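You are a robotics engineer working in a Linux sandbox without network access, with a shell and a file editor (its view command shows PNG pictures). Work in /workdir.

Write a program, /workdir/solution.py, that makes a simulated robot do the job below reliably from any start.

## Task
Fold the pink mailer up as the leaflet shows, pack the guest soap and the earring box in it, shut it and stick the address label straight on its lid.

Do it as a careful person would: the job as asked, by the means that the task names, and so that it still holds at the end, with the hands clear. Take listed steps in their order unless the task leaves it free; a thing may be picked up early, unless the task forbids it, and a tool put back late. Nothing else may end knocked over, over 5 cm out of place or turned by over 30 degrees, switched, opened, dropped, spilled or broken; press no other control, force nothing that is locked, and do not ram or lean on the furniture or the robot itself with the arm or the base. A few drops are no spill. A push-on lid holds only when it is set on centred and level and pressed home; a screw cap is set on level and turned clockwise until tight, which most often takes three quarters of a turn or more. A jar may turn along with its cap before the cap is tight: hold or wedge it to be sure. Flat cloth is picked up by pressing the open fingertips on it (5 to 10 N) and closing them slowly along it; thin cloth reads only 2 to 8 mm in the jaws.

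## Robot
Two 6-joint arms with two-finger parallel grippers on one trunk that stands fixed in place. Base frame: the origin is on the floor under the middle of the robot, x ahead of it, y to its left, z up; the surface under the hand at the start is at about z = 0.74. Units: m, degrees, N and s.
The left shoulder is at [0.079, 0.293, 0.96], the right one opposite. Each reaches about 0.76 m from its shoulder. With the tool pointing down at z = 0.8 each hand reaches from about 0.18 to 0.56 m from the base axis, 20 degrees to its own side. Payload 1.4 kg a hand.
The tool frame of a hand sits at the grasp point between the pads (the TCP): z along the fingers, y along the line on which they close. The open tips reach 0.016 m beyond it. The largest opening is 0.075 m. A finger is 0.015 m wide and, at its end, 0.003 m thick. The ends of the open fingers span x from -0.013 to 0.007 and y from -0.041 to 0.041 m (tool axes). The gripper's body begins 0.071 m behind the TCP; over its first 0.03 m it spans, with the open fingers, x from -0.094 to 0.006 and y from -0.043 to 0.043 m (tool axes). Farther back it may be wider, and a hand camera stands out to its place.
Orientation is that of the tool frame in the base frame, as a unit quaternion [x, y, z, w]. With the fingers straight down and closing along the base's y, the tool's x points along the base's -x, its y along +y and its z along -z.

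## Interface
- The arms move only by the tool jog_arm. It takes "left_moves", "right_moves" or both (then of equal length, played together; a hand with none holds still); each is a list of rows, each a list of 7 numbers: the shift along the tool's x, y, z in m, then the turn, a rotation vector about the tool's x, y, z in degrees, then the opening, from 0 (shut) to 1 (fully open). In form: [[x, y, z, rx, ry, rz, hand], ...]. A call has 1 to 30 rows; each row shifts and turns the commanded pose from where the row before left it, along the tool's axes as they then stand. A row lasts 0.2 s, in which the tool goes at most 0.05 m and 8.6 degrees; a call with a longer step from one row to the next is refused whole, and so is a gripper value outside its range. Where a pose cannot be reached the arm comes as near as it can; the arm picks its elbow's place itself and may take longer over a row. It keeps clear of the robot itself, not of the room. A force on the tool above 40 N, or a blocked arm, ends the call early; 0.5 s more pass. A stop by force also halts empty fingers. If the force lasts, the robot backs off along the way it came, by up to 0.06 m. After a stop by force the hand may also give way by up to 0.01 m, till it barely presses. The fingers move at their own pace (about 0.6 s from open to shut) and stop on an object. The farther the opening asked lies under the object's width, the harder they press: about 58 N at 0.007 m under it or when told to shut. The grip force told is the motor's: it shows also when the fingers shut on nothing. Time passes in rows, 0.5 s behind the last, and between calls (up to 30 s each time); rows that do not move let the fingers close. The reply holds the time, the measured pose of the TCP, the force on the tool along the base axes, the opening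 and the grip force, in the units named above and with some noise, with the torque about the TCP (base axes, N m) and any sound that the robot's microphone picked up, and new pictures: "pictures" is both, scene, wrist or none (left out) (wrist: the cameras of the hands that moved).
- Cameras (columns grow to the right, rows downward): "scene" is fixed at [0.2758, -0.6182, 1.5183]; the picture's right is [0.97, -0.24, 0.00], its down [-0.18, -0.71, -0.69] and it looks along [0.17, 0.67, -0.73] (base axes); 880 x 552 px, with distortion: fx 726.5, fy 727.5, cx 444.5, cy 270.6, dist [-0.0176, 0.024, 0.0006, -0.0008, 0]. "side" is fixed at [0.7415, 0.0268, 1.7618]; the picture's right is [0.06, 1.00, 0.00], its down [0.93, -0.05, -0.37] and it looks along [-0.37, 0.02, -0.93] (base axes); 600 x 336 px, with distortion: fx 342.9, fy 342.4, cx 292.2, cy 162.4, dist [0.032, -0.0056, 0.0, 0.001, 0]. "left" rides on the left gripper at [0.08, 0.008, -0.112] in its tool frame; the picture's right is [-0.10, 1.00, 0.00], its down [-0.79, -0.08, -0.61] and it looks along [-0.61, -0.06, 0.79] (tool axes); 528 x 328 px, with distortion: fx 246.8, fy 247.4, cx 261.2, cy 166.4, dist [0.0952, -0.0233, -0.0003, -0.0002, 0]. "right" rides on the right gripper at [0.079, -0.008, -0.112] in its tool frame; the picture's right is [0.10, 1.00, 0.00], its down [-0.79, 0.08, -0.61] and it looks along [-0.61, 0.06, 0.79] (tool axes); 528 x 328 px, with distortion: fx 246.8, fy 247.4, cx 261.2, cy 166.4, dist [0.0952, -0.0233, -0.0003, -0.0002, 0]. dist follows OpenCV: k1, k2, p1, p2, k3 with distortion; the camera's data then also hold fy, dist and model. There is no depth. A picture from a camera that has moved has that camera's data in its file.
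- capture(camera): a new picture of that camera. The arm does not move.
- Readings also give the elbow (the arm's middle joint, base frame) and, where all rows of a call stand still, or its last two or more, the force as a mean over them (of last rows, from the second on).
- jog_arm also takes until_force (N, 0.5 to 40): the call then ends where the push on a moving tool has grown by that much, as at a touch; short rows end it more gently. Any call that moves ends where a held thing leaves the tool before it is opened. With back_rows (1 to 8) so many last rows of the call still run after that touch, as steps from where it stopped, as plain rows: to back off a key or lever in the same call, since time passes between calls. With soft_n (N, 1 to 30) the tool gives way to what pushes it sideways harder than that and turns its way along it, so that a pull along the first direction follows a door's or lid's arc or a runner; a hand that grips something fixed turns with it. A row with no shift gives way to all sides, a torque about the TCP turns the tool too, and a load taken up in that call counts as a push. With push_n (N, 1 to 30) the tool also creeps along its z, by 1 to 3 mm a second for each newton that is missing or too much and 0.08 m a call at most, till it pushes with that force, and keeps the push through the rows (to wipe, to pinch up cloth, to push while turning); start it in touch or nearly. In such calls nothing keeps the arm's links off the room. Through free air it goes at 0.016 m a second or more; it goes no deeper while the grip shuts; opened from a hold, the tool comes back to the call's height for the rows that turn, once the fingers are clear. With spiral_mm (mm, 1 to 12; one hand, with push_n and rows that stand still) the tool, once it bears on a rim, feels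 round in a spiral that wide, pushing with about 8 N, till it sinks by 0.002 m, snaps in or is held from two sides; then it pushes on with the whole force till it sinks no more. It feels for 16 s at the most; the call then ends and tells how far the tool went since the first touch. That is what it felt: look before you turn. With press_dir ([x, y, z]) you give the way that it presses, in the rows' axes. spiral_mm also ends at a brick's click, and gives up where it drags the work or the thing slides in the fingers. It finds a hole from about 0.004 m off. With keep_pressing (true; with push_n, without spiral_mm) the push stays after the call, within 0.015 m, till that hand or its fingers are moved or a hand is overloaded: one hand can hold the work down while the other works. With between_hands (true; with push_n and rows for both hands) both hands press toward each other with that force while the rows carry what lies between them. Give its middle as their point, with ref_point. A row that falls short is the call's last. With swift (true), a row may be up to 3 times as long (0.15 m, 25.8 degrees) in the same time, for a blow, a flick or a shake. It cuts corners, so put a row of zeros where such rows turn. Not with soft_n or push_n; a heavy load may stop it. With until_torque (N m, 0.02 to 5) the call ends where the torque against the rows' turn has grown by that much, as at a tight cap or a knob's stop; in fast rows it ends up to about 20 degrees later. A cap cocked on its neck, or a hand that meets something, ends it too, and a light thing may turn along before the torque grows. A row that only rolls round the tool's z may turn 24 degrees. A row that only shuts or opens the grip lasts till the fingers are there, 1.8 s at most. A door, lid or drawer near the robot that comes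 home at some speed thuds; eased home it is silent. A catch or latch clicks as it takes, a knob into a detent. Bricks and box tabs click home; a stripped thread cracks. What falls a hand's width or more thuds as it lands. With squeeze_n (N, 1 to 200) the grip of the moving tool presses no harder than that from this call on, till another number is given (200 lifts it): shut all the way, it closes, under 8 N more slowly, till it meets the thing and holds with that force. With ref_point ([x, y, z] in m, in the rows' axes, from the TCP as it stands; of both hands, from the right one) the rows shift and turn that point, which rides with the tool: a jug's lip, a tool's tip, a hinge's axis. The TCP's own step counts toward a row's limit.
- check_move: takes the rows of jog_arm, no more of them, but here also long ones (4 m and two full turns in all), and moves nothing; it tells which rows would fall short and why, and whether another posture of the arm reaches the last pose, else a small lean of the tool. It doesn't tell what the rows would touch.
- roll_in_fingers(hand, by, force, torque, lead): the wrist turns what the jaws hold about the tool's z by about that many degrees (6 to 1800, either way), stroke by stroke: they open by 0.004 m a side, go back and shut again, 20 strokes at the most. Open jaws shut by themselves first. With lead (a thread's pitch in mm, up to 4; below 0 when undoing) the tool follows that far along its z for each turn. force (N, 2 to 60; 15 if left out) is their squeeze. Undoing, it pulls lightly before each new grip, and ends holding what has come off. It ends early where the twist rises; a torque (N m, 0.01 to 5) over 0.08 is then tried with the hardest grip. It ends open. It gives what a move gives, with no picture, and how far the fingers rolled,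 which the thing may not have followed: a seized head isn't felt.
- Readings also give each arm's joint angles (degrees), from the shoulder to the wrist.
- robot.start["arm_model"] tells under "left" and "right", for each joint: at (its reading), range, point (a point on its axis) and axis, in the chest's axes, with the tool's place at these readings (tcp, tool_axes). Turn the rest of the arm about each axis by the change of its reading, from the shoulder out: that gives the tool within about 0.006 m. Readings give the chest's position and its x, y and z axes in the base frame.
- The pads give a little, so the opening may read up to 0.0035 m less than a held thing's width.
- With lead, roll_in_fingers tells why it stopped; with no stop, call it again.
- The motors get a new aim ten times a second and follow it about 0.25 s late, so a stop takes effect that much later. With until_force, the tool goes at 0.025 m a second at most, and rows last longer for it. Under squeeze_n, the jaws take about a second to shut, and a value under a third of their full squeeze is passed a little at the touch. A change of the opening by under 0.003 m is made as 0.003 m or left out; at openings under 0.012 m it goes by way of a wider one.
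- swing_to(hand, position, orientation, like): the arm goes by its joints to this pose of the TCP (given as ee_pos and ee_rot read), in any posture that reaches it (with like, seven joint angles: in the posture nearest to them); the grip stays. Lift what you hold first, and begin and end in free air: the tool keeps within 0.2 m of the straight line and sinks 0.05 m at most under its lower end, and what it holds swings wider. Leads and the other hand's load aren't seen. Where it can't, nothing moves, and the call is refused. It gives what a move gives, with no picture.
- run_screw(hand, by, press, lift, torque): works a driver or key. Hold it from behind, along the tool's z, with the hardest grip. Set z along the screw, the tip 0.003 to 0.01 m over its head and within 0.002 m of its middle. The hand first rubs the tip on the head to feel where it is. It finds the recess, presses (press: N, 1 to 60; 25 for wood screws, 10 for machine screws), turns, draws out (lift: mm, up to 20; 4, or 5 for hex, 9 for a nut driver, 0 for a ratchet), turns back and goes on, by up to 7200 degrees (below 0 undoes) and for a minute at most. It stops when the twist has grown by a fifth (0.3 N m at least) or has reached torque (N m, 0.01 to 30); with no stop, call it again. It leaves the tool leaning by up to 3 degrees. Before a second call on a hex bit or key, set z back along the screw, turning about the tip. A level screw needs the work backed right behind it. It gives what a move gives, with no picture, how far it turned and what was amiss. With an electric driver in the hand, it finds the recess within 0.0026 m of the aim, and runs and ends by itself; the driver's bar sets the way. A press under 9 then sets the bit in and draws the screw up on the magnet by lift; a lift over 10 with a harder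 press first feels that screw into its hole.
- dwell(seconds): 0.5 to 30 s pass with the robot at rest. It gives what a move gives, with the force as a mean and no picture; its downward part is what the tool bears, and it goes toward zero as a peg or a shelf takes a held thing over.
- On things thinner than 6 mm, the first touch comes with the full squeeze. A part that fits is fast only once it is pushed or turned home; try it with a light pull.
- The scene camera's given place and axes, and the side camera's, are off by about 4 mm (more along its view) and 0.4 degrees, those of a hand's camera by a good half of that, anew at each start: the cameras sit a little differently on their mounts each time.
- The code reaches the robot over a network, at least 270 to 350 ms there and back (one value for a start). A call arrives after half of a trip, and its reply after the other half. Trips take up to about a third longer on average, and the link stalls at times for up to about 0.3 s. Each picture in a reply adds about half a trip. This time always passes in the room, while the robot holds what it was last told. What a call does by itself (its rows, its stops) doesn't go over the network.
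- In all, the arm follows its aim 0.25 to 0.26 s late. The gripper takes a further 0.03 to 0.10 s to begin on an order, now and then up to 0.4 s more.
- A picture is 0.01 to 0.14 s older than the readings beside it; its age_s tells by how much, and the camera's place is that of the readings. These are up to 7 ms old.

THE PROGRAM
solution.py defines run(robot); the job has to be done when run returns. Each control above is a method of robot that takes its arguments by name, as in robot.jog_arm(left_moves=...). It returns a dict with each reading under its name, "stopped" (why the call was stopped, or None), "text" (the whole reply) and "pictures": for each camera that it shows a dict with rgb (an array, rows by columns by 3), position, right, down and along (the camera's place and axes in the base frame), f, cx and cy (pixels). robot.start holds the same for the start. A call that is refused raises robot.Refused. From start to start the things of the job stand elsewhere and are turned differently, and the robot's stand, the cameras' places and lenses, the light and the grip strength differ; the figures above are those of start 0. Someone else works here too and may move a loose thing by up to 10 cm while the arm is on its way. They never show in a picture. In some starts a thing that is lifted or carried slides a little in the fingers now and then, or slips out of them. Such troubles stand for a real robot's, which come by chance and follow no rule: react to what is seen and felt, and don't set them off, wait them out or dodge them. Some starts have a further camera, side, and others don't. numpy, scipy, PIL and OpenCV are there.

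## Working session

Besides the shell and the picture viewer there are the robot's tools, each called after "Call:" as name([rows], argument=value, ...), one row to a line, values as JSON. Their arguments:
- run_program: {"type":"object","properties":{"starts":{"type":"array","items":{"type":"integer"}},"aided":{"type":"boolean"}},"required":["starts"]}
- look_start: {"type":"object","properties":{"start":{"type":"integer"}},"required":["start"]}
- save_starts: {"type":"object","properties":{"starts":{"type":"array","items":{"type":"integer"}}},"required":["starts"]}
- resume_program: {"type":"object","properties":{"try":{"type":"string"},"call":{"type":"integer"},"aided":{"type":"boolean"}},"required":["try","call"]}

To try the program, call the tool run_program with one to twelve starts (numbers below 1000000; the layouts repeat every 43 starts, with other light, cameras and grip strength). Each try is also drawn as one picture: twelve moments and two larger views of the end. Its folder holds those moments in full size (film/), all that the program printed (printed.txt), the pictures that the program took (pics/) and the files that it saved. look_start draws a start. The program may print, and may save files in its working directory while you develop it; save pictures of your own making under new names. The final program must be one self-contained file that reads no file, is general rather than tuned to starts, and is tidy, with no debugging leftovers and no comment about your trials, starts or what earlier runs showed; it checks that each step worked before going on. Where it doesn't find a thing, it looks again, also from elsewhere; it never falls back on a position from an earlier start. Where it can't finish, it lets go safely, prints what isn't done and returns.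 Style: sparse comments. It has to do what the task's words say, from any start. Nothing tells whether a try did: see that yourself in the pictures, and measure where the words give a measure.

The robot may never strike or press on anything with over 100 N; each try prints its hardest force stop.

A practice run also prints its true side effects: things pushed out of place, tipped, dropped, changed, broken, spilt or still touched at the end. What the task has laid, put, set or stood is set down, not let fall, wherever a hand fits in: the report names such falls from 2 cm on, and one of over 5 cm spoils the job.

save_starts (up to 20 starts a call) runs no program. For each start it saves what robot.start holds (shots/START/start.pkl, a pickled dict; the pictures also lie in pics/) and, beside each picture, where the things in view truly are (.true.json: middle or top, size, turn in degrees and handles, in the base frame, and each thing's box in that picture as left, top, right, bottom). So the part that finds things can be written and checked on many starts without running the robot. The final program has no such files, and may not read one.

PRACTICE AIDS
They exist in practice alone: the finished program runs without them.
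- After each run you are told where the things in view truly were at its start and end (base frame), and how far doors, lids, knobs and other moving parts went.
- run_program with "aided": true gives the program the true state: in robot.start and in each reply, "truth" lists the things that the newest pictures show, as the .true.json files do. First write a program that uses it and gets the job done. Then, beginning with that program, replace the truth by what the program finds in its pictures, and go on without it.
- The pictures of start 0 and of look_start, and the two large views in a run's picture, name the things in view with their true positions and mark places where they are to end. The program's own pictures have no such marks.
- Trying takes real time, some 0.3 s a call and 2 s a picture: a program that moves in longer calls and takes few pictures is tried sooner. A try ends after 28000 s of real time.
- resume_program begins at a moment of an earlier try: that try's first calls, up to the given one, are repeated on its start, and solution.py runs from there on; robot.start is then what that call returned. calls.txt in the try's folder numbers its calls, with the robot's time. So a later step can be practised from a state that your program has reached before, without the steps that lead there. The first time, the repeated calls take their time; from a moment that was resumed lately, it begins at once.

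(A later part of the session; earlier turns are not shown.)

Call:
run_program(starts=[20,18,38,63], aided=true)

```text
start 20: the program ran to its end; ended at 76 s after 26 calls; force stops 0; side effects: order mailer lid is still touched; picture: runs/020_start20/film.png
truly, at the start (base frame, m): pink mailer middle [0.438, 0.045, 0.741], turned -86.0 degrees; guest soap middle [0.679, 0.22, 0.749], turned 51.0 degrees; pink mailer inside top [0.442, 0.046, 0.743], turned -86.0 degrees; earring box middle [0.375, 0.306, 0.749], turned -77.0 degrees; address label middle [0.61, -0.24, 0.815], turned -64.0 degrees; pink mailer right front ear middle [0.365, -0.073, 0.741], turned to -0.0 degrees (shut 90.0, open 0.0); pink mailer front wall middle [0.356, 0.04, 0.741], turned to 0.0 degrees (shut 90.0, open 0.0); pink mailer left front ear middle [0.349, 0.152, 0.741], turned to -0.0 degrees (shut 90.0, open 0.0); pink mailer left inner wall middle [0.424, 0.236, 0.741], turned to -0.0 degrees (shut 90.0, open 0.0); pink mailer left wall top middle [0.426, 0.203, 0.741], turned to -0.0 degrees (shut 90.0, open 0.0); pink mailer left outer wall middle [0.429, 0.169, 0.741], turned to -0.0 degrees (shut 90.0, open 0.0); pink mailer right outer wall middle [0.446, -0.078, 0.741], turned to -0.0 degrees (shut 90.0, open 0.0); pink mailer right wall top middle [0.449, -0.112, 0.741], turned to -0.0 degrees (shut 90.0, open 0.0); pink mailer right inner wall middle [0.451, -0.145, 0.741], turned to -0.0 degrees (shut 90.0, open 0.0); pink mailer left back ear middle [0.51, 0.163, 0.741], turned to 0.0 degrees (shut 90.0, open 0.0); pink mailer right back ear middle [0.526, -0.061, 0.741], turned to 0.0 degrees (shut 90.0, open 0.0)
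truly, at the end (base frame, m): pink mailer middle [0.405, 0.019, 0.742], turned -89.0 degrees; guest soap middle [0.679, 0.22, 0.749], turned 51.0 degrees; pink mailer inside top [0.409, 0.019, 0.743], turned -89.0 degrees; earring box middle [0.375, 0.306, 0.749], turned -77.0 degrees; address label middle [0.61, -0.24, 0.815], turned -64.0 degrees; pink mailer back wall middle [0.487, 0.021, 0.741], turned to -0.0 degrees (shut 90.0, open 0.0); pink mailer lid middle [0.567, 0.023, 0.741], turned to 0.0 degrees (shut 90.0, open 0.0); pink mailer right lid wing middle [0.57, -0.082, 0.742], turned to 0.1 degrees (shut 90.0, open 0.0); pink mailer right back ear middle [0.488, -0.092, 0.742], turned to 0.1 degrees (shut 90.0, open 0.0); pink mailer left outer wall middle [0.402, 0.143, 0.742], turned to -0.0 degrees (shut 90.0, open 0.0); pink mailer left front ear middle [0.321, 0.129, 0.742], turned to 0.0 degrees (shut 90.0, open 0.0); pink mailer left wall top middle [0.401, 0.176, 0.742], turned to -0.0 degrees (shut 90.0, open 0.0); pink mailer left inner wall middle [0.4, 0.209, 0.742], turned to -0.0 degrees (shut 90.0, open 0.0); pink mailer tuck flap middle [0.644, 0.024, 0.742], turned to -0.0 degrees (shut 90.0, open 0.0); pink mailer right outer wall middle [0.408, -0.105, 0.742], turned to 0.1 degrees (shut 90.0, open 0.0); pink mailer left back ear middle [0.482, 0.133, 0.744], turned to 5.8 degrees (shut 90.0, open 0.0)
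truly, parts that move: pink mailer right front ear turns from 90 (shut) to 0 (open) degrees: -0 at the start, -0 to -0 on the way, 0 at the end; pink mailer front wall turns from 90 (shut) to 0 (open) degrees: 0 at the start, 0 to 0 on the way, -0 at the end; pink mailer left front ear turns from 90 (shut) to 0 (open) degrees: -0 at the start, -0 to -0 on the way, 0 at the end; pink mailer left inner wall turns from 90 (shut) to 0 (open) degrees: -0 at the start, -0 to -0 on the way, -0 at the end; pink mailer left wall top turns from 90 (shut) to 0 (open) degrees: -0 at the start, -0 to -0 on the way, -0 at the end; pink mailer left outer wall turns from 90 (shut) to 0 (open) degrees: -0 at the start, -0 to -0 on the way, -0 at the end; pink mailer right outer wall turns from 90 (shut) to 0 (open) degrees: -0 at the start, -0 to 0.1 on the way, 0.1 at the end; pink mailer right wall top turns from 90 (shut) to 0 (open) degrees: -0 at the start, -0 to -0 on the way, -0 at the end

start 18: the program ran to its end; ended at 74 s after 26 calls; force stops 0; side effects: order mailer lid is still touched; picture: runs/020_start18/film.png
truly, at the start (base frame, m): pink mailer middle [0.361, -0.016, 0.741], turned -96.0 degrees; guest soap middle [0.591, 0.206, 0.749], turned 6.0 degrees; pink mailer inside top [0.365, -0.017, 0.743], turned -96.0 degrees; earring box middle [0.331, 0.255, 0.749], turned -107.0 degrees; address label middle [0.414, -0.447, 0.815], turned -123.0 degrees; pink mailer right outer wall middle [0.348, -0.14, 0.741], turned to -0.0 degrees (shut 90.0, open 0.0); pink mailer left front ear middle [0.293, 0.104, 0.741], turned to -0.0 degrees (shut 90.0, open 0.0); pink mailer right front ear middle [0.269, -0.12, 0.741], turned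 to -0.0 degrees (shut 90.0, open 0.0); pink mailer right wall top middle [0.344, -0.173, 0.741], turned to -0.0 degrees (shut 90.0, open 0.0); pink mailer left outer wall middle [0.374, 0.107, 0.741], turned to -0.0 degrees (shut 90.0, open 0.0); pink mailer right inner wall middle [0.341, -0.206, 0.741], turned to -0.0 degrees (shut 90.0, open 0.0); pink mailer left wall top middle [0.378, 0.141, 0.741], turned to -0.0 degrees (shut 90.0, open 0.0); pink mailer front wall middle [0.28, -0.008, 0.741], turned to 0.0 degrees (shut 90.0, open 0.0); pink mailer left inner wall middle [0.381, 0.174, 0.741], turned to -0.0 degrees (shut 90.0, open 0.0); pink mailer right back ear middle [0.429, -0.137, 0.741], turned to 0.0 degrees (shut 90.0, open 0.0); pink mailer left back ear middle [0.453, 0.087, 0.741], turned to 0.0 degrees (shut 90.0, open 0.0)
truly, at the end (base frame, m): pink mailer middle [0.377, 0.009, 0.742], turned -97.0 degrees; guest soap middle [0.591, 0.206, 0.749], turned 6.0 degrees; pink mailer inside top [0.38, 0.008, 0.743], turned -97.0 degrees; earring box middle [0.331, 0.255, 0.749], turned -107.0 degrees; address label middle [0.414, -0.447, 0.815], turned -123.0 degrees; pink mailer back wall middle [0.458, -0.001, 0.741], turned to -0.0 degrees (shut 90.0, open 0.0); pink mailer lid middle [0.538, -0.011, 0.741], turned to 0.0 degrees (shut 90.0, open 0.0); pink mailer right lid wing middle [0.525, -0.114, 0.742], turned to 0.1 degrees (shut 90.0, open 0.0); pink mailer right back ear middle [0.443, -0.113, 0.742], turned to 0.1 degrees (shut 90.0, open 0.0); pink mailer left front ear middle [0.31, 0.13, 0.742], turned to -0.0 degrees (shut 90.0, open 0.0); pink mailer left outer wall middle [0.391, 0.132, 0.742], turned to -0.0 degrees (shut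 90.0, open 0.0); pink mailer left wall top middle [0.395, 0.165, 0.742], turned to -0.0 degrees (shut 90.0, open 0.0); pink mailer left inner wall middle [0.399, 0.198, 0.742], turned to -0.0 degrees (shut 90.0, open 0.0); pink mailer tuck flap middle [0.614, -0.02, 0.742], turned to 0.0 degrees (shut 90.0, open 0.0); pink mailer right outer wall middle [0.362, -0.114, 0.742], turned to 0.1 degrees (shut 90.0, open 0.0); pink mailer left back ear middle [0.47, 0.11, 0.746], turned to 10.2 degrees (shut 90.0, open 0.0)
truly, parts that move: pink mailer right outer wall turns from 90 (shut) to 0 (open) degrees: -0 at the start, -0 to 0.1 on the way, 0.1 at the end; pink mailer left front ear turns from 90 (shut) to 0 (open) degrees: -0 at the start, -0 to -0 on the way, -0 at the end; pink mailer right front ear turns from 90 (shut) to 0 (open) degrees: -0 at the start, -0 to -0 on the way, 0 at the end; pink mailer right wall top turns from 90 (shut) to 0 (open) degrees: -0 at the start, -0 to -0 on the way, -0 at the end; pink mailer left outer wall turns from 90 (shut) to 0 (open) degrees: -0 at the start, -0 to -0 on the way, -0 at the end; pink mailer right inner wall turns from 90 (shut) to 0 (open) degrees: -0 at the start, -0 to -0 on the way, -0 at the end; pink mailer left wall top turns from 90 (shut) to 0 (open) degrees: -0 at the start, -0 to -0 on the way, -0 at the end; pink mailer front wall turns from 90 (shut) to 0 (open) degrees: 0 at the start, 0 to 0 on the way, 0 at the end

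start 38: the program ran to its end; ended at 74 s after 26 calls; force stops 0; side effects: order mailer lid is still touched; picture: runs/020_start38/film.png
truly, at the start (base frame, m): pink mailer middle [0.406, -0.068, 0.741], turned -104.0 degrees; guest soap middle [0.48, 0.338, 0.749], turned 26.0 degrees; pink mailer inside top [0.41, -0.069, 0.743], turned -104.0 degrees; earring box middle [0.352, 0.186, 0.749], turned -13.0 degrees; address label middle [0.466, -0.411, 0.815], turned -104.0 degrees; pink mailer right outer wall middle [0.375, -0.188, 0.741], turned to -0.0 degrees (shut 90.0, open 0.0); pink mailer right wall top middle [0.367, -0.221, 0.741], turned to -0.0 degrees (shut 90.0, open 0.0); pink mailer right front ear middle [0.3, -0.157, 0.741], turned to -0.0 degrees (shut 90.0, open 0.0); pink mailer right inner wall middle [0.359, -0.253, 0.741], turned to -0.0 degrees (shut 90.0, open 0.0); pink mailer right back ear middle [0.456, -0.197, 0.741], turned to 0.0 degrees (shut 90.0, open 0.0); pink mailer left inner wall middle [0.454, 0.117, 0.741], turned to -0.0 degrees (shut 90.0, open 0.0); pink mailer left front ear middle [0.357, 0.061, 0.741], turned to -0.0 degrees (shut 90.0, open 0.0); pink mailer front wall middle [0.327, -0.048, 0.741], turned to 0.0 degrees (shut 90.0, open 0.0); pink mailer left wall top middle [0.446, 0.085, 0.741], turned to -0.0 degrees (shut 90.0, open 0.0); pink mailer back wall middle [0.486, -0.089, 0.741], turned to -0.0 degrees (shut 90.0, open 0.0); pink mailer left outer wall middle [0.437, 0.052, 0.741], turned to -0.0 degrees (shut 90.0, open 0.0)
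truly, at the end (base frame, m): pink mailer middle [0.403, -0.024, 0.742], turned -107.0 degrees; guest soap middle [0.48, 0.338, 0.749], turned 26.0 degrees; pink mailer inside top [0.407, -0.025, 0.743], turned -107.0 degrees; earring box middle [0.352, 0.186, 0.749], turned -13.0 degrees; address label middle [0.466, -0.411, 0.815], turned -104.0 degrees; pink mailer lid middle [0.559, -0.071, 0.741], turned to 0.5 degrees (shut 90.0, open 0.0); pink mailer back wall middle [0.482, -0.048, 0.742], turned to -0.8 degrees (shut 90.0, open 0.0); pink mailer right lid wing middle [0.528, -0.171, 0.742], turned to 0.2 degrees (shut 90.0, open 0.0); pink mailer right back ear middle [0.447, -0.155, 0.742], turned to 0.1 degrees (shut 90.0, open 0.0); pink mailer left outer wall middle [0.44, 0.095, 0.742], turned to 0.0 degrees (shut 90.0, open 0.0); pink mailer left front ear middle [0.359, 0.107, 0.742], turned to -0.0 degrees (shut 90.0, open 0.0); pink mailer left wall top middle [0.449, 0.127, 0.742], turned to -0.0 degrees (shut 90.0, open 0.0); pink mailer left inner wall middle [0.459, 0.159, 0.742], turned to -0.0 degrees (shut 90.0, open 0.0); pink mailer tuck flap middle [0.632, -0.094, 0.742], turned to 0.0 degrees (shut 90.0, open 0.0); pink mailer right outer wall middle [0.367, -0.142, 0.742], turned to 0.0 degrees (shut 90.0, open 0.0); pink mailer left back ear middle [0.513, 0.06, 0.745], turned to 7.1 degrees (shut 90.0, open 0.0)
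truly, parts that move: pink mailer right outer wall turns from 90 (shut) to 0 (open) degrees: -0 at the start, -0 to 0.2 on the way, 0 at the end; pink mailer right wall top turns from 90 (shut) to 0 (open) degrees: -0 at the start, -0 to -0 on the way, -0 at the end; pink mailer right front ear turns from 90 (shut) to 0 (open) degrees: -0 at the start, -0 to -0 on the way, 0 at the end; pink mailer right inner wall turns from 90 (shut) to 0 (open) degrees: -0 at the start, -0 to -0 on the way, -0 at the end; pink mailer right back ear turns from 90 (shut) to 0 (open) degrees: 0 at the start, 0 to 0.2 on the way, 0.1 at the end; pink mailer left inner wall turns from 90 (shut) to 0 (open) degrees: -0 at the start, -0 to -0 on the way, -0 at the end; pink mailer left front ear turns from 90 (shut) to 0 (open) degrees: -0 at the start, -0 to -0 on the way, -0 at the end; pink mailer front wall turns from 90 (shut) to 0 (open) degrees: 0 at the start, 0 to 1.9 on the way, 0.7 at the end

start 63: the program ran to its end; ended at 74 s after 37 calls; force stops 0; side effects: none; picture: runs/020_start63/film.png
truly, at the start (base frame, m): pink mailer middle [0.438, 0.045, 0.741], turned -86.0 degrees; guest soap middle [0.679, 0.219, 0.749], turned 51.0 degrees; pink mailer inside top [0.442, 0.046, 0.743], turned -86.0 degrees; earring box middle [0.375, 0.306, 0.749], turned -77.0 degrees; address label middle [0.61, -0.24, 0.815], turned -64.0 degrees; pink mailer left front ear middle [0.349, 0.152, 0.741], turned to -0.0 degrees (shut 90.0, open 0.0); pink mailer left outer wall middle [0.429, 0.169, 0.741], turned to -0.0 degrees (shut 90.0, open 0.0); pink mailer left wall top middle [0.426, 0.203, 0.741], turned to -0.0 degrees (shut 90.0, open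 0.0); pink mailer left inner wall middle [0.424, 0.236, 0.741], turned to -0.0 degrees (shut 90.0, open 0.0); pink mailer front wall middle [0.356, 0.039, 0.741], turned to 0.0 degrees (shut 90.0, open 0.0); pink mailer left back ear middle [0.51, 0.163, 0.741], turned to 0.0 degrees (shut 90.0, open 0.0); pink mailer right front ear middle [0.365, -0.073, 0.741], turned to -0.0 degrees (shut 90.0, open 0.0); pink mailer back wall middle [0.52, 0.051, 0.741], turned to -0.0 degrees (shut 90.0, open 0.0); pink mailer right outer wall middle [0.446, -0.078, 0.741], turned to -0.0 degrees (shut 90.0, open 0.0); pink mailer right wall top middle [0.449, -0.112, 0.741], turned to -0.0 degrees (shut 90.0, open 0.0); pink mailer left lid wing middle [0.592, 0.161, 0.741], turned to 0.0 degrees (shut 90.0, open 0.0)
truly, at the end (base frame, m): pink mailer middle [0.438, 0.045, 0.741], turned -86.0 degrees; guest soap middle [0.679, 0.219, 0.749], turned 51.0 degrees; pink mailer inside top [0.442, 0.046, 0.743], turned -86.0 degrees; earring box middle [0.375, 0.306, 0.749], turned -77.0 degrees; address label middle [0.61, -0.24, 0.815], turned -64.0 degrees; pink mailer right back ear middle [0.526, -0.061, 0.741], turned to 0.0 degrees (shut 90.0, open 0.0); pink mailer left back ear middle [0.51, 0.163, 0.741], turned to 0.0 degrees (shut 90.0, open 0.0); pink mailer right inner wall middle [0.451, -0.145, 0.741], turned to -0.0 degrees (shut 90.0, open 0.0); pink mailer right wall top middle [0.449, -0.112, 0.741], turned to -0.0 degrees (shut 90.0, open 0.0); pink mailer left inner wall middle [0.424, 0.236, 0.741], turned to -0.0 degrees (shut 90.0, open 0.0); pink mailer left wall top middle [0.426, 0.203, 0.741], turned to -0.0 degrees (shut 90.0, open 0.0); pink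 mailer right outer wall middle [0.446, -0.078, 0.741], turned to -0.0 degrees (shut 90.0, open 0.0); pink mailer left outer wall middle [0.429, 0.169, 0.741], turned to -0.0 degrees (shut 90.0, open 0.0); pink mailer left lid wing middle [0.592, 0.161, 0.741], turned to 0.0 degrees (shut 90.0, open 0.0); pink mailer right lid wing middle [0.607, -0.047, 0.741], turned to 0.0 degrees (shut 90.0, open 0.0); pink mailer right front ear middle [0.365, -0.073, 0.741], turned to -0.0 degrees (shut 90.0, open 0.0)
truly, parts that move: pink mailer left front ear turns from 90 (shut) to 0 (open) degrees: -0 at the start, -0 to -0 on the way, -0 at the end; pink mailer left outer wall turns from 90 (shut) to 0 (open) degrees: -0 at the start, -0 to -0 on the way, -0 at the end; pink mailer left wall top turns from 90 (shut) to 0 (open) degrees: -0 at the start, -0 to -0 on the way, -0 at the end; pink mailer left inner wall turns from 90 (shut) to 0 (open) degrees: -0 at the start, -0 to -0 on the way, -0 at the end; pink mailer front wall turns from 90 (shut) to 0 (open) degrees: 0 at the start, 0 to 0 on the way, 0 at the end; pink mailer left back ear turns from 90 (shut) to 0 (open) degrees: 0 at the start, 0 to 0 on the way, 0 at the end; pink mailer right front ear turns from 90 (shut) to 0 (open) degrees: -0 at the start, -0 to -0 on the way, -0 at the end; pink mailer back wall turns from 90 (shut) to 0 (open) degrees: -0 at the start, -0 to -0 on the way, -0 at the end
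```

```bash
cd /workdir && for s in 20 18; do tail -n +15 runs/020_start$s/log.txt | cut -c1-150 | head -19; done; python3 dev/stiff.py 2>&1 | head -0; sed -i "s#01\[89\]\*#020*#; /^for r in D\[(D/d; s/^for r in D\[D\[:,-1\]>9\].*//" dev/stiff.py; tail -n +14 runs/020_start63/log.txt | cut -c1-130 | head -24
```

```text
6 20s drag:29 l[-1.8 19.7  2.3] F[-5 -5  4] w75.0 M(7,3,-1) 
7 23s drag:31 l[ 32.3 -20.1   4.1] F[3 6 5] w74.8 M(30,-31,-3) 
8 24s drag:32 l[ 39.5 -25.2   5.7] F[-6 -5  1] w75.0 M(31,-33,-3) 
9 26s drag:32 l[ 38.6 -26.1  58.5] F[ 0  0 -2] w75.0 M(31,-33,-3) 
10 31s overfold:41 l[-129.8   77.1   31.3] F[0 0 2] w35.9 r[82.4 78.9 13.9] F[1 0 2] w0.0 M(7,3,-1) 
11 33s overfold:42 l[-133.2   72.4    4. ] F[-1 -1  8] w35.9 r[83.6 77.4  4.1] F[ 3 -3 26] w0.0 M(7,3,-1) 
  z0 0.47290855507572616 [-150.9   70.5    0.5]
12 37s overfold:49 l[-95.6  76.1  41.7] F[-1  1 -2] w35.9 M(7,3,-1) LBE=6
13 40s overfold:50 l[-42.9  73.6  15.5] F[-3 -4  3] w35.9 M(7,3,-1) LBE=6
14 42s overfold:51 l[-41.5  74.   10.2] F[0 0 1] w35.9 M(7,3,-1) LBE=6
15 45s overfold:52 l[-103.8   81.9   70.7] F[ 1  1 -3] w35.9 M(7,3,-1) LBE=6
16 49s overfold:41 l[ -39.8 -103.8   27.6] F[1 0 2] w35.9 r[ 34.9 125.2  14.9] F[0 0 2] w0.0 M(7,3,-1) 
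17 52s overfold:42 l[ -38.9 -103.6    4.6] F[-5 -3 18] w35.9 r[ 38.5 121.4   4.7] F[ 2 -2 22] w0.0 M(7,3,-1) 
  z0 1.063999308604032 [ -40.7 -121.3    1.1]
18 56s overfold:49 l[-33.7 -63.9  54.7] F[ 0 -1 -2] w35.9 M(6,4,-2) 
19 59s overfold:50 l[-35.7   1.6  16.4] F[-3 -2  1] w35.9 M(6,4,-2) LBE=6
20 60s overfold:51 l[-37.3   1.8  10.7] F[1 0 2] w35.9 M(6,4,-2) LBE=6
21 63s overfold:52 l[-29.2 -67.6  83.2] F[ 2  3 -1] w35.9 M(6,4,-2) LBE=6
22 66s fold_ear:101 l[-136.7  -97.6   30.6] F[-1  0  1] w35.9 M(7,3,-1) 
6 20s drag:29 l[-1.6 19.8  7.6] F[-4 -4 11] w74.8 M(-10,-1,2) 
7 22s drag:31 l[-29.7  39.9   8.1] F[ 7  1 14] w74.4 M(-31,8,2) 
8 23s drag:32 l[-32.4  41.7   8.4] F[ 2 -2  8] w74.7 M(-34,9,2) 
9 24s drag:32 l[-39.8  44.9  57.4] F[ 1  1 -3] w75.0 M(-37,9,2) 
10 30s overfold:41 l[-129.3   77.9   31. ] F[0 1 2] w36.0 r[81.9 78.4 11.7] F[0 0 2] w0.0 M(-10,-1,2) 
11 32s overfold:42 l[-131.    73.1    6.3] F[ 0  0 14] w35.9 r[84.  75.6  1.9] F[ 3 -3 23] w0.0 M(-10,-1,2) 
  z0 2.7778509965838936 [-148.6   71.3    2.8]
12 36s overfold:49 l[-98.9  76.3  43. ] F[-1  0 -3] w36.0 M(-10,-0,2) LBE=10
13 39s overfold:50 l[-41.6  75.1  16. ] F[-2 -2  1] w36.0 M(-10,-0,2) LBE=10
14 40s overfold:51 l[-40.6  74.2  12.9] F[-2 -5  2] w36.0 M(-10,-0,2) LBE=10
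15 43s overfold:52 l[-103.3   79.2   68.2] F[ 1 -1 -3] w36.0 M(-10,-0,2) LBE=10
16 48s overfold:41 l[ -36.7 -104.3   28.7] F[ 0 -1  3] w36.0 r[ 33.9 122.6  11.9] F[ 1 -1  2] w0.0 M(-9,-2,2) LBE=10
17 50s overfold:42 l[ -37.4 -103.8    5.5] F[-2 -3 27] w35.9 r[ 38.4 119.    1.3] F[ 3 -4 18] w0.0 M(-9,-1,2) 
  z0 1.898672141147138 [ -40.1 -121.5    1.9]
18 54s overfold:49 l[-33.9 -62.7  54.8] F[ 1 -2 -2] w36.0 M(-11,-1,1) 
19 57s overfold:50 l[-35.3   2.8  15.7] F[-2 -4  2] w36.0 M(-11,-1,1) LBE=10
20 59s overfold:51 l[-36.8   3.1  10.6] F[-1 -2  3] w36.0 M(-11,-1,1) LBE=10
21 62s overfold:52 l[-30.1 -66.7  82.3] F[1 3 0] w36.0 M(-11,-1,1) LBE=10
22 64s fold_ear:101 l[-130.6  -96.7   29.3] F[ 0 -1  2] w36.0 M(-10,-1,2) 
5 17s ident:14 l[-188.8  -93.8   54.2] F[0 0 2] w0.0 r[186.8 -88.6  51.5] F[ 0 -2  2] w0.0 M(4,1,-1) 
6 18s ident:17 l[-211.6  -82.2   63.7] F[ 0 -4  1] w0.0 r[ 167.  -108.2   62.8] F[ 2 -4  2] w0.0 M(4,1,-1) 
7 20s ident:18 l[-189.3  -94.1   10.6] F[-1  0  3] w0.0 r[187.5 -94.   10. ] F[ 0 -1  1] w0.0 M(4,1,-1) 
8 22s ident:20 l[-186.1  -89.9   -0. ] F[ 0 -2  2] w0.0 r[185.6 -91.8   0.4] F[ 2 -3  7] w0.0 M(4,1,-1) 
9 23s ident:20 l[-185.3  -88.9   -2. ] F[1 1 6] w0.0 r[186.1 -91.7  -0.1] F[ 1 -2 11] w0.0 M(4,1,-1) 
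10 24s ident:20 l[-185.4  -88.8   -2.5] F[ 2  3 11] w0.0 r[186.1 -91.9  -0.7] F[ 1  2 19] w0.0 M(4,1,-1) 
11 26s ident:20 l[-185.9  -87.1   -2.1] F[-1 -4 12] w0.0 r[187.1 -90.   -0.5] F[-1 -5 15] w0.0 M(4,1,-1) 
12 28s ident:20 l[-186.2  -91.7   -2.3] F[ 0  5 13] w0.0 r[186.  -94.5  -0.7] F[ 0  4 20] w0.0 M(4,1,-1) 
13 30s ident:20 l[-188.   -88.4   -2.4] F[ 3 -2 11] w0.0 r[183.4 -92.6  -0.6] F[ 4 -1 20] w0.0 M(4,1,-1) 
14 32s ident:20 l[-183.5  -88.7   -2.2] F[-5 -2  9] w0.0 r[188.3 -91.7  -0.6] F[-4  3 18] w0.0 M(4,1,-1) 
15 34s ident:20 l[-185.3  -88.5   -1.9] F[-1 -2  1] w0.0 r[185.7 -91.7   0.2] F[-2  3 10] w0.0 M(4,1,-1) 
16 37s ident:14 l[-168.7 -107.    50.7] F[1 0 1] w0.0 r[ 167.5 -106.5   50.2] F[-1  0  2] w0.0 M(4,1,-1) 
17 38s ident:17 l[-172.4  -96.    33.5] F[ 0 -2  0] w0.0 r[ 174.4 -108.5   30.8] F[-1  4 -2] w0.0 M(4,1,-1) 
18 40s ident:18 l[-170.  -105.8    6.4] F[ 0  3 -3] w0.0 r[164.9 -98.1   8. ] F[ 0 -3  1] w0.0 M(4,1,-1) 
19 41s ident:20 l[-169.  -104.8    1.7] F[-5 -2 22] w0.0 r[ 165.2 -103.3    2.2] F[ 1 -4 13] w0.0 M(4,1,-1) 
20 42s ident:20 l[-169.9 -104.9    1. ] F[-6 -2 28] w0.0 r[ 165.4 -103.7    1.3] F[ 2 -4 24] w0.0 M(4,1,-1) 
21 44s ident:20 l[-171.1 -106.4   -1.4] F[-3 -3 29] w0.0 r[ 166.  -105.     0.4] F[ 3  0 24] w0.0 M(4,1,-1) 
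22 45s ident:20 l[-171.  -104.     0.5] F[-3 -4 32] w0.0 r[ 166.7 -101.9    1. ] F[ 1 -6 25] w0.0 M(4,1,-1) 
23 48s ident:20 l[-171.9 -111.8   -2. ] F[-4  4 26] w0.0 r[ 166.9 -109.4   -0.4] F[ 3  4 24] w0.0 M(4,1,-1) 
24 50s ident:20 l[-173.4 -107.2   -2. ] F[-1 -2 28] w0.0 r[ 164.1 -104.4    1.5] F[ 4 -3 26] w0.0 M(4,1,-1) 
25 52s ident:20 l[-168.8 -106.4   -0.3] F[-8 -2 28] w0.0 r[ 168.8 -107.2   -1.2] F[-1 -1 25] w0.0 M(4,1,-1) 
26 54s ident:20 l[-169.1 -104.6    1.3] F[-6 -1 26] w0.0 r[ 165.  -103.5    1.6] F[ 3 -4 21] w0.0 M(4,1,-1) 
27 56s ident:14 l[-175.3   75.2   50.9] F[1 0 2] w0.0 r[173.5  75.6  51.4] F[0 0 2] w0.0 M(4,1,-1) 
28 58s ident:17 l[-161.    61.7   44.8] F[-1  0  1] w0.0 r[166.9 105.1  64.9] F[ 3 -6  0] w0.0 M(4,1,-1) 
```

```bash
cd /workdir && python3 -c "import mujoco; print(mujoco.__version__)"; for g in osmesa egl; do MUJOCO_GL=$g timeout 20 python3 -c "
import mujoco
m=mujoco.MjModel.from_xml_string('<mujoco><worldbody><geom size=\"1\"/></worldbody></mujoco>'); r=mujoco.Renderer(m,100,100); print('ok $g')" 2>&1 | tail -1; done; python3 -c "import numba" 2>&1 | tail -1; which gcc g++ cc; ls runs/020_start20/pics | head -30
```

```text
3.10.0
AttributeError: 'NoneType' object has no attribute 'glGetError'
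AttributeError: 'NoneType' object has no attribute 'eglQueryString'
ModuleNotFoundError: No module named 'numba'
000_left.json
000_left.png
000_right.json
000_right.png
000_scene.json
000_scene.png
000_side.json
000_side.png
001_left.json
001_left.png
001_right.json
001_right.png
002_left.json
002_left.png
002_right.json
002_right.png
004_left.json
004_left.png
004_right.json
004_right.png
005_left.json
005_left.png
005_right.json
005_right.png
017_left.json
017_left.png
020_left.json
020_left.png
021_left.json
021_left.pngwhich: no gcc in (/usr/local/sbin:/usr/local/bin:/usr/sbin:/usr/bin:/sbin:/bin)
which: no g++ in (/usr/local/sbin:/usr/local/bin:/usr/sbin:/usr/bin:/sbin:/bin)
which: no cc in (/usr/local/sbin:/usr/local/bin:/usr/sbin:/usr/bin:/sbin:/bin)
```

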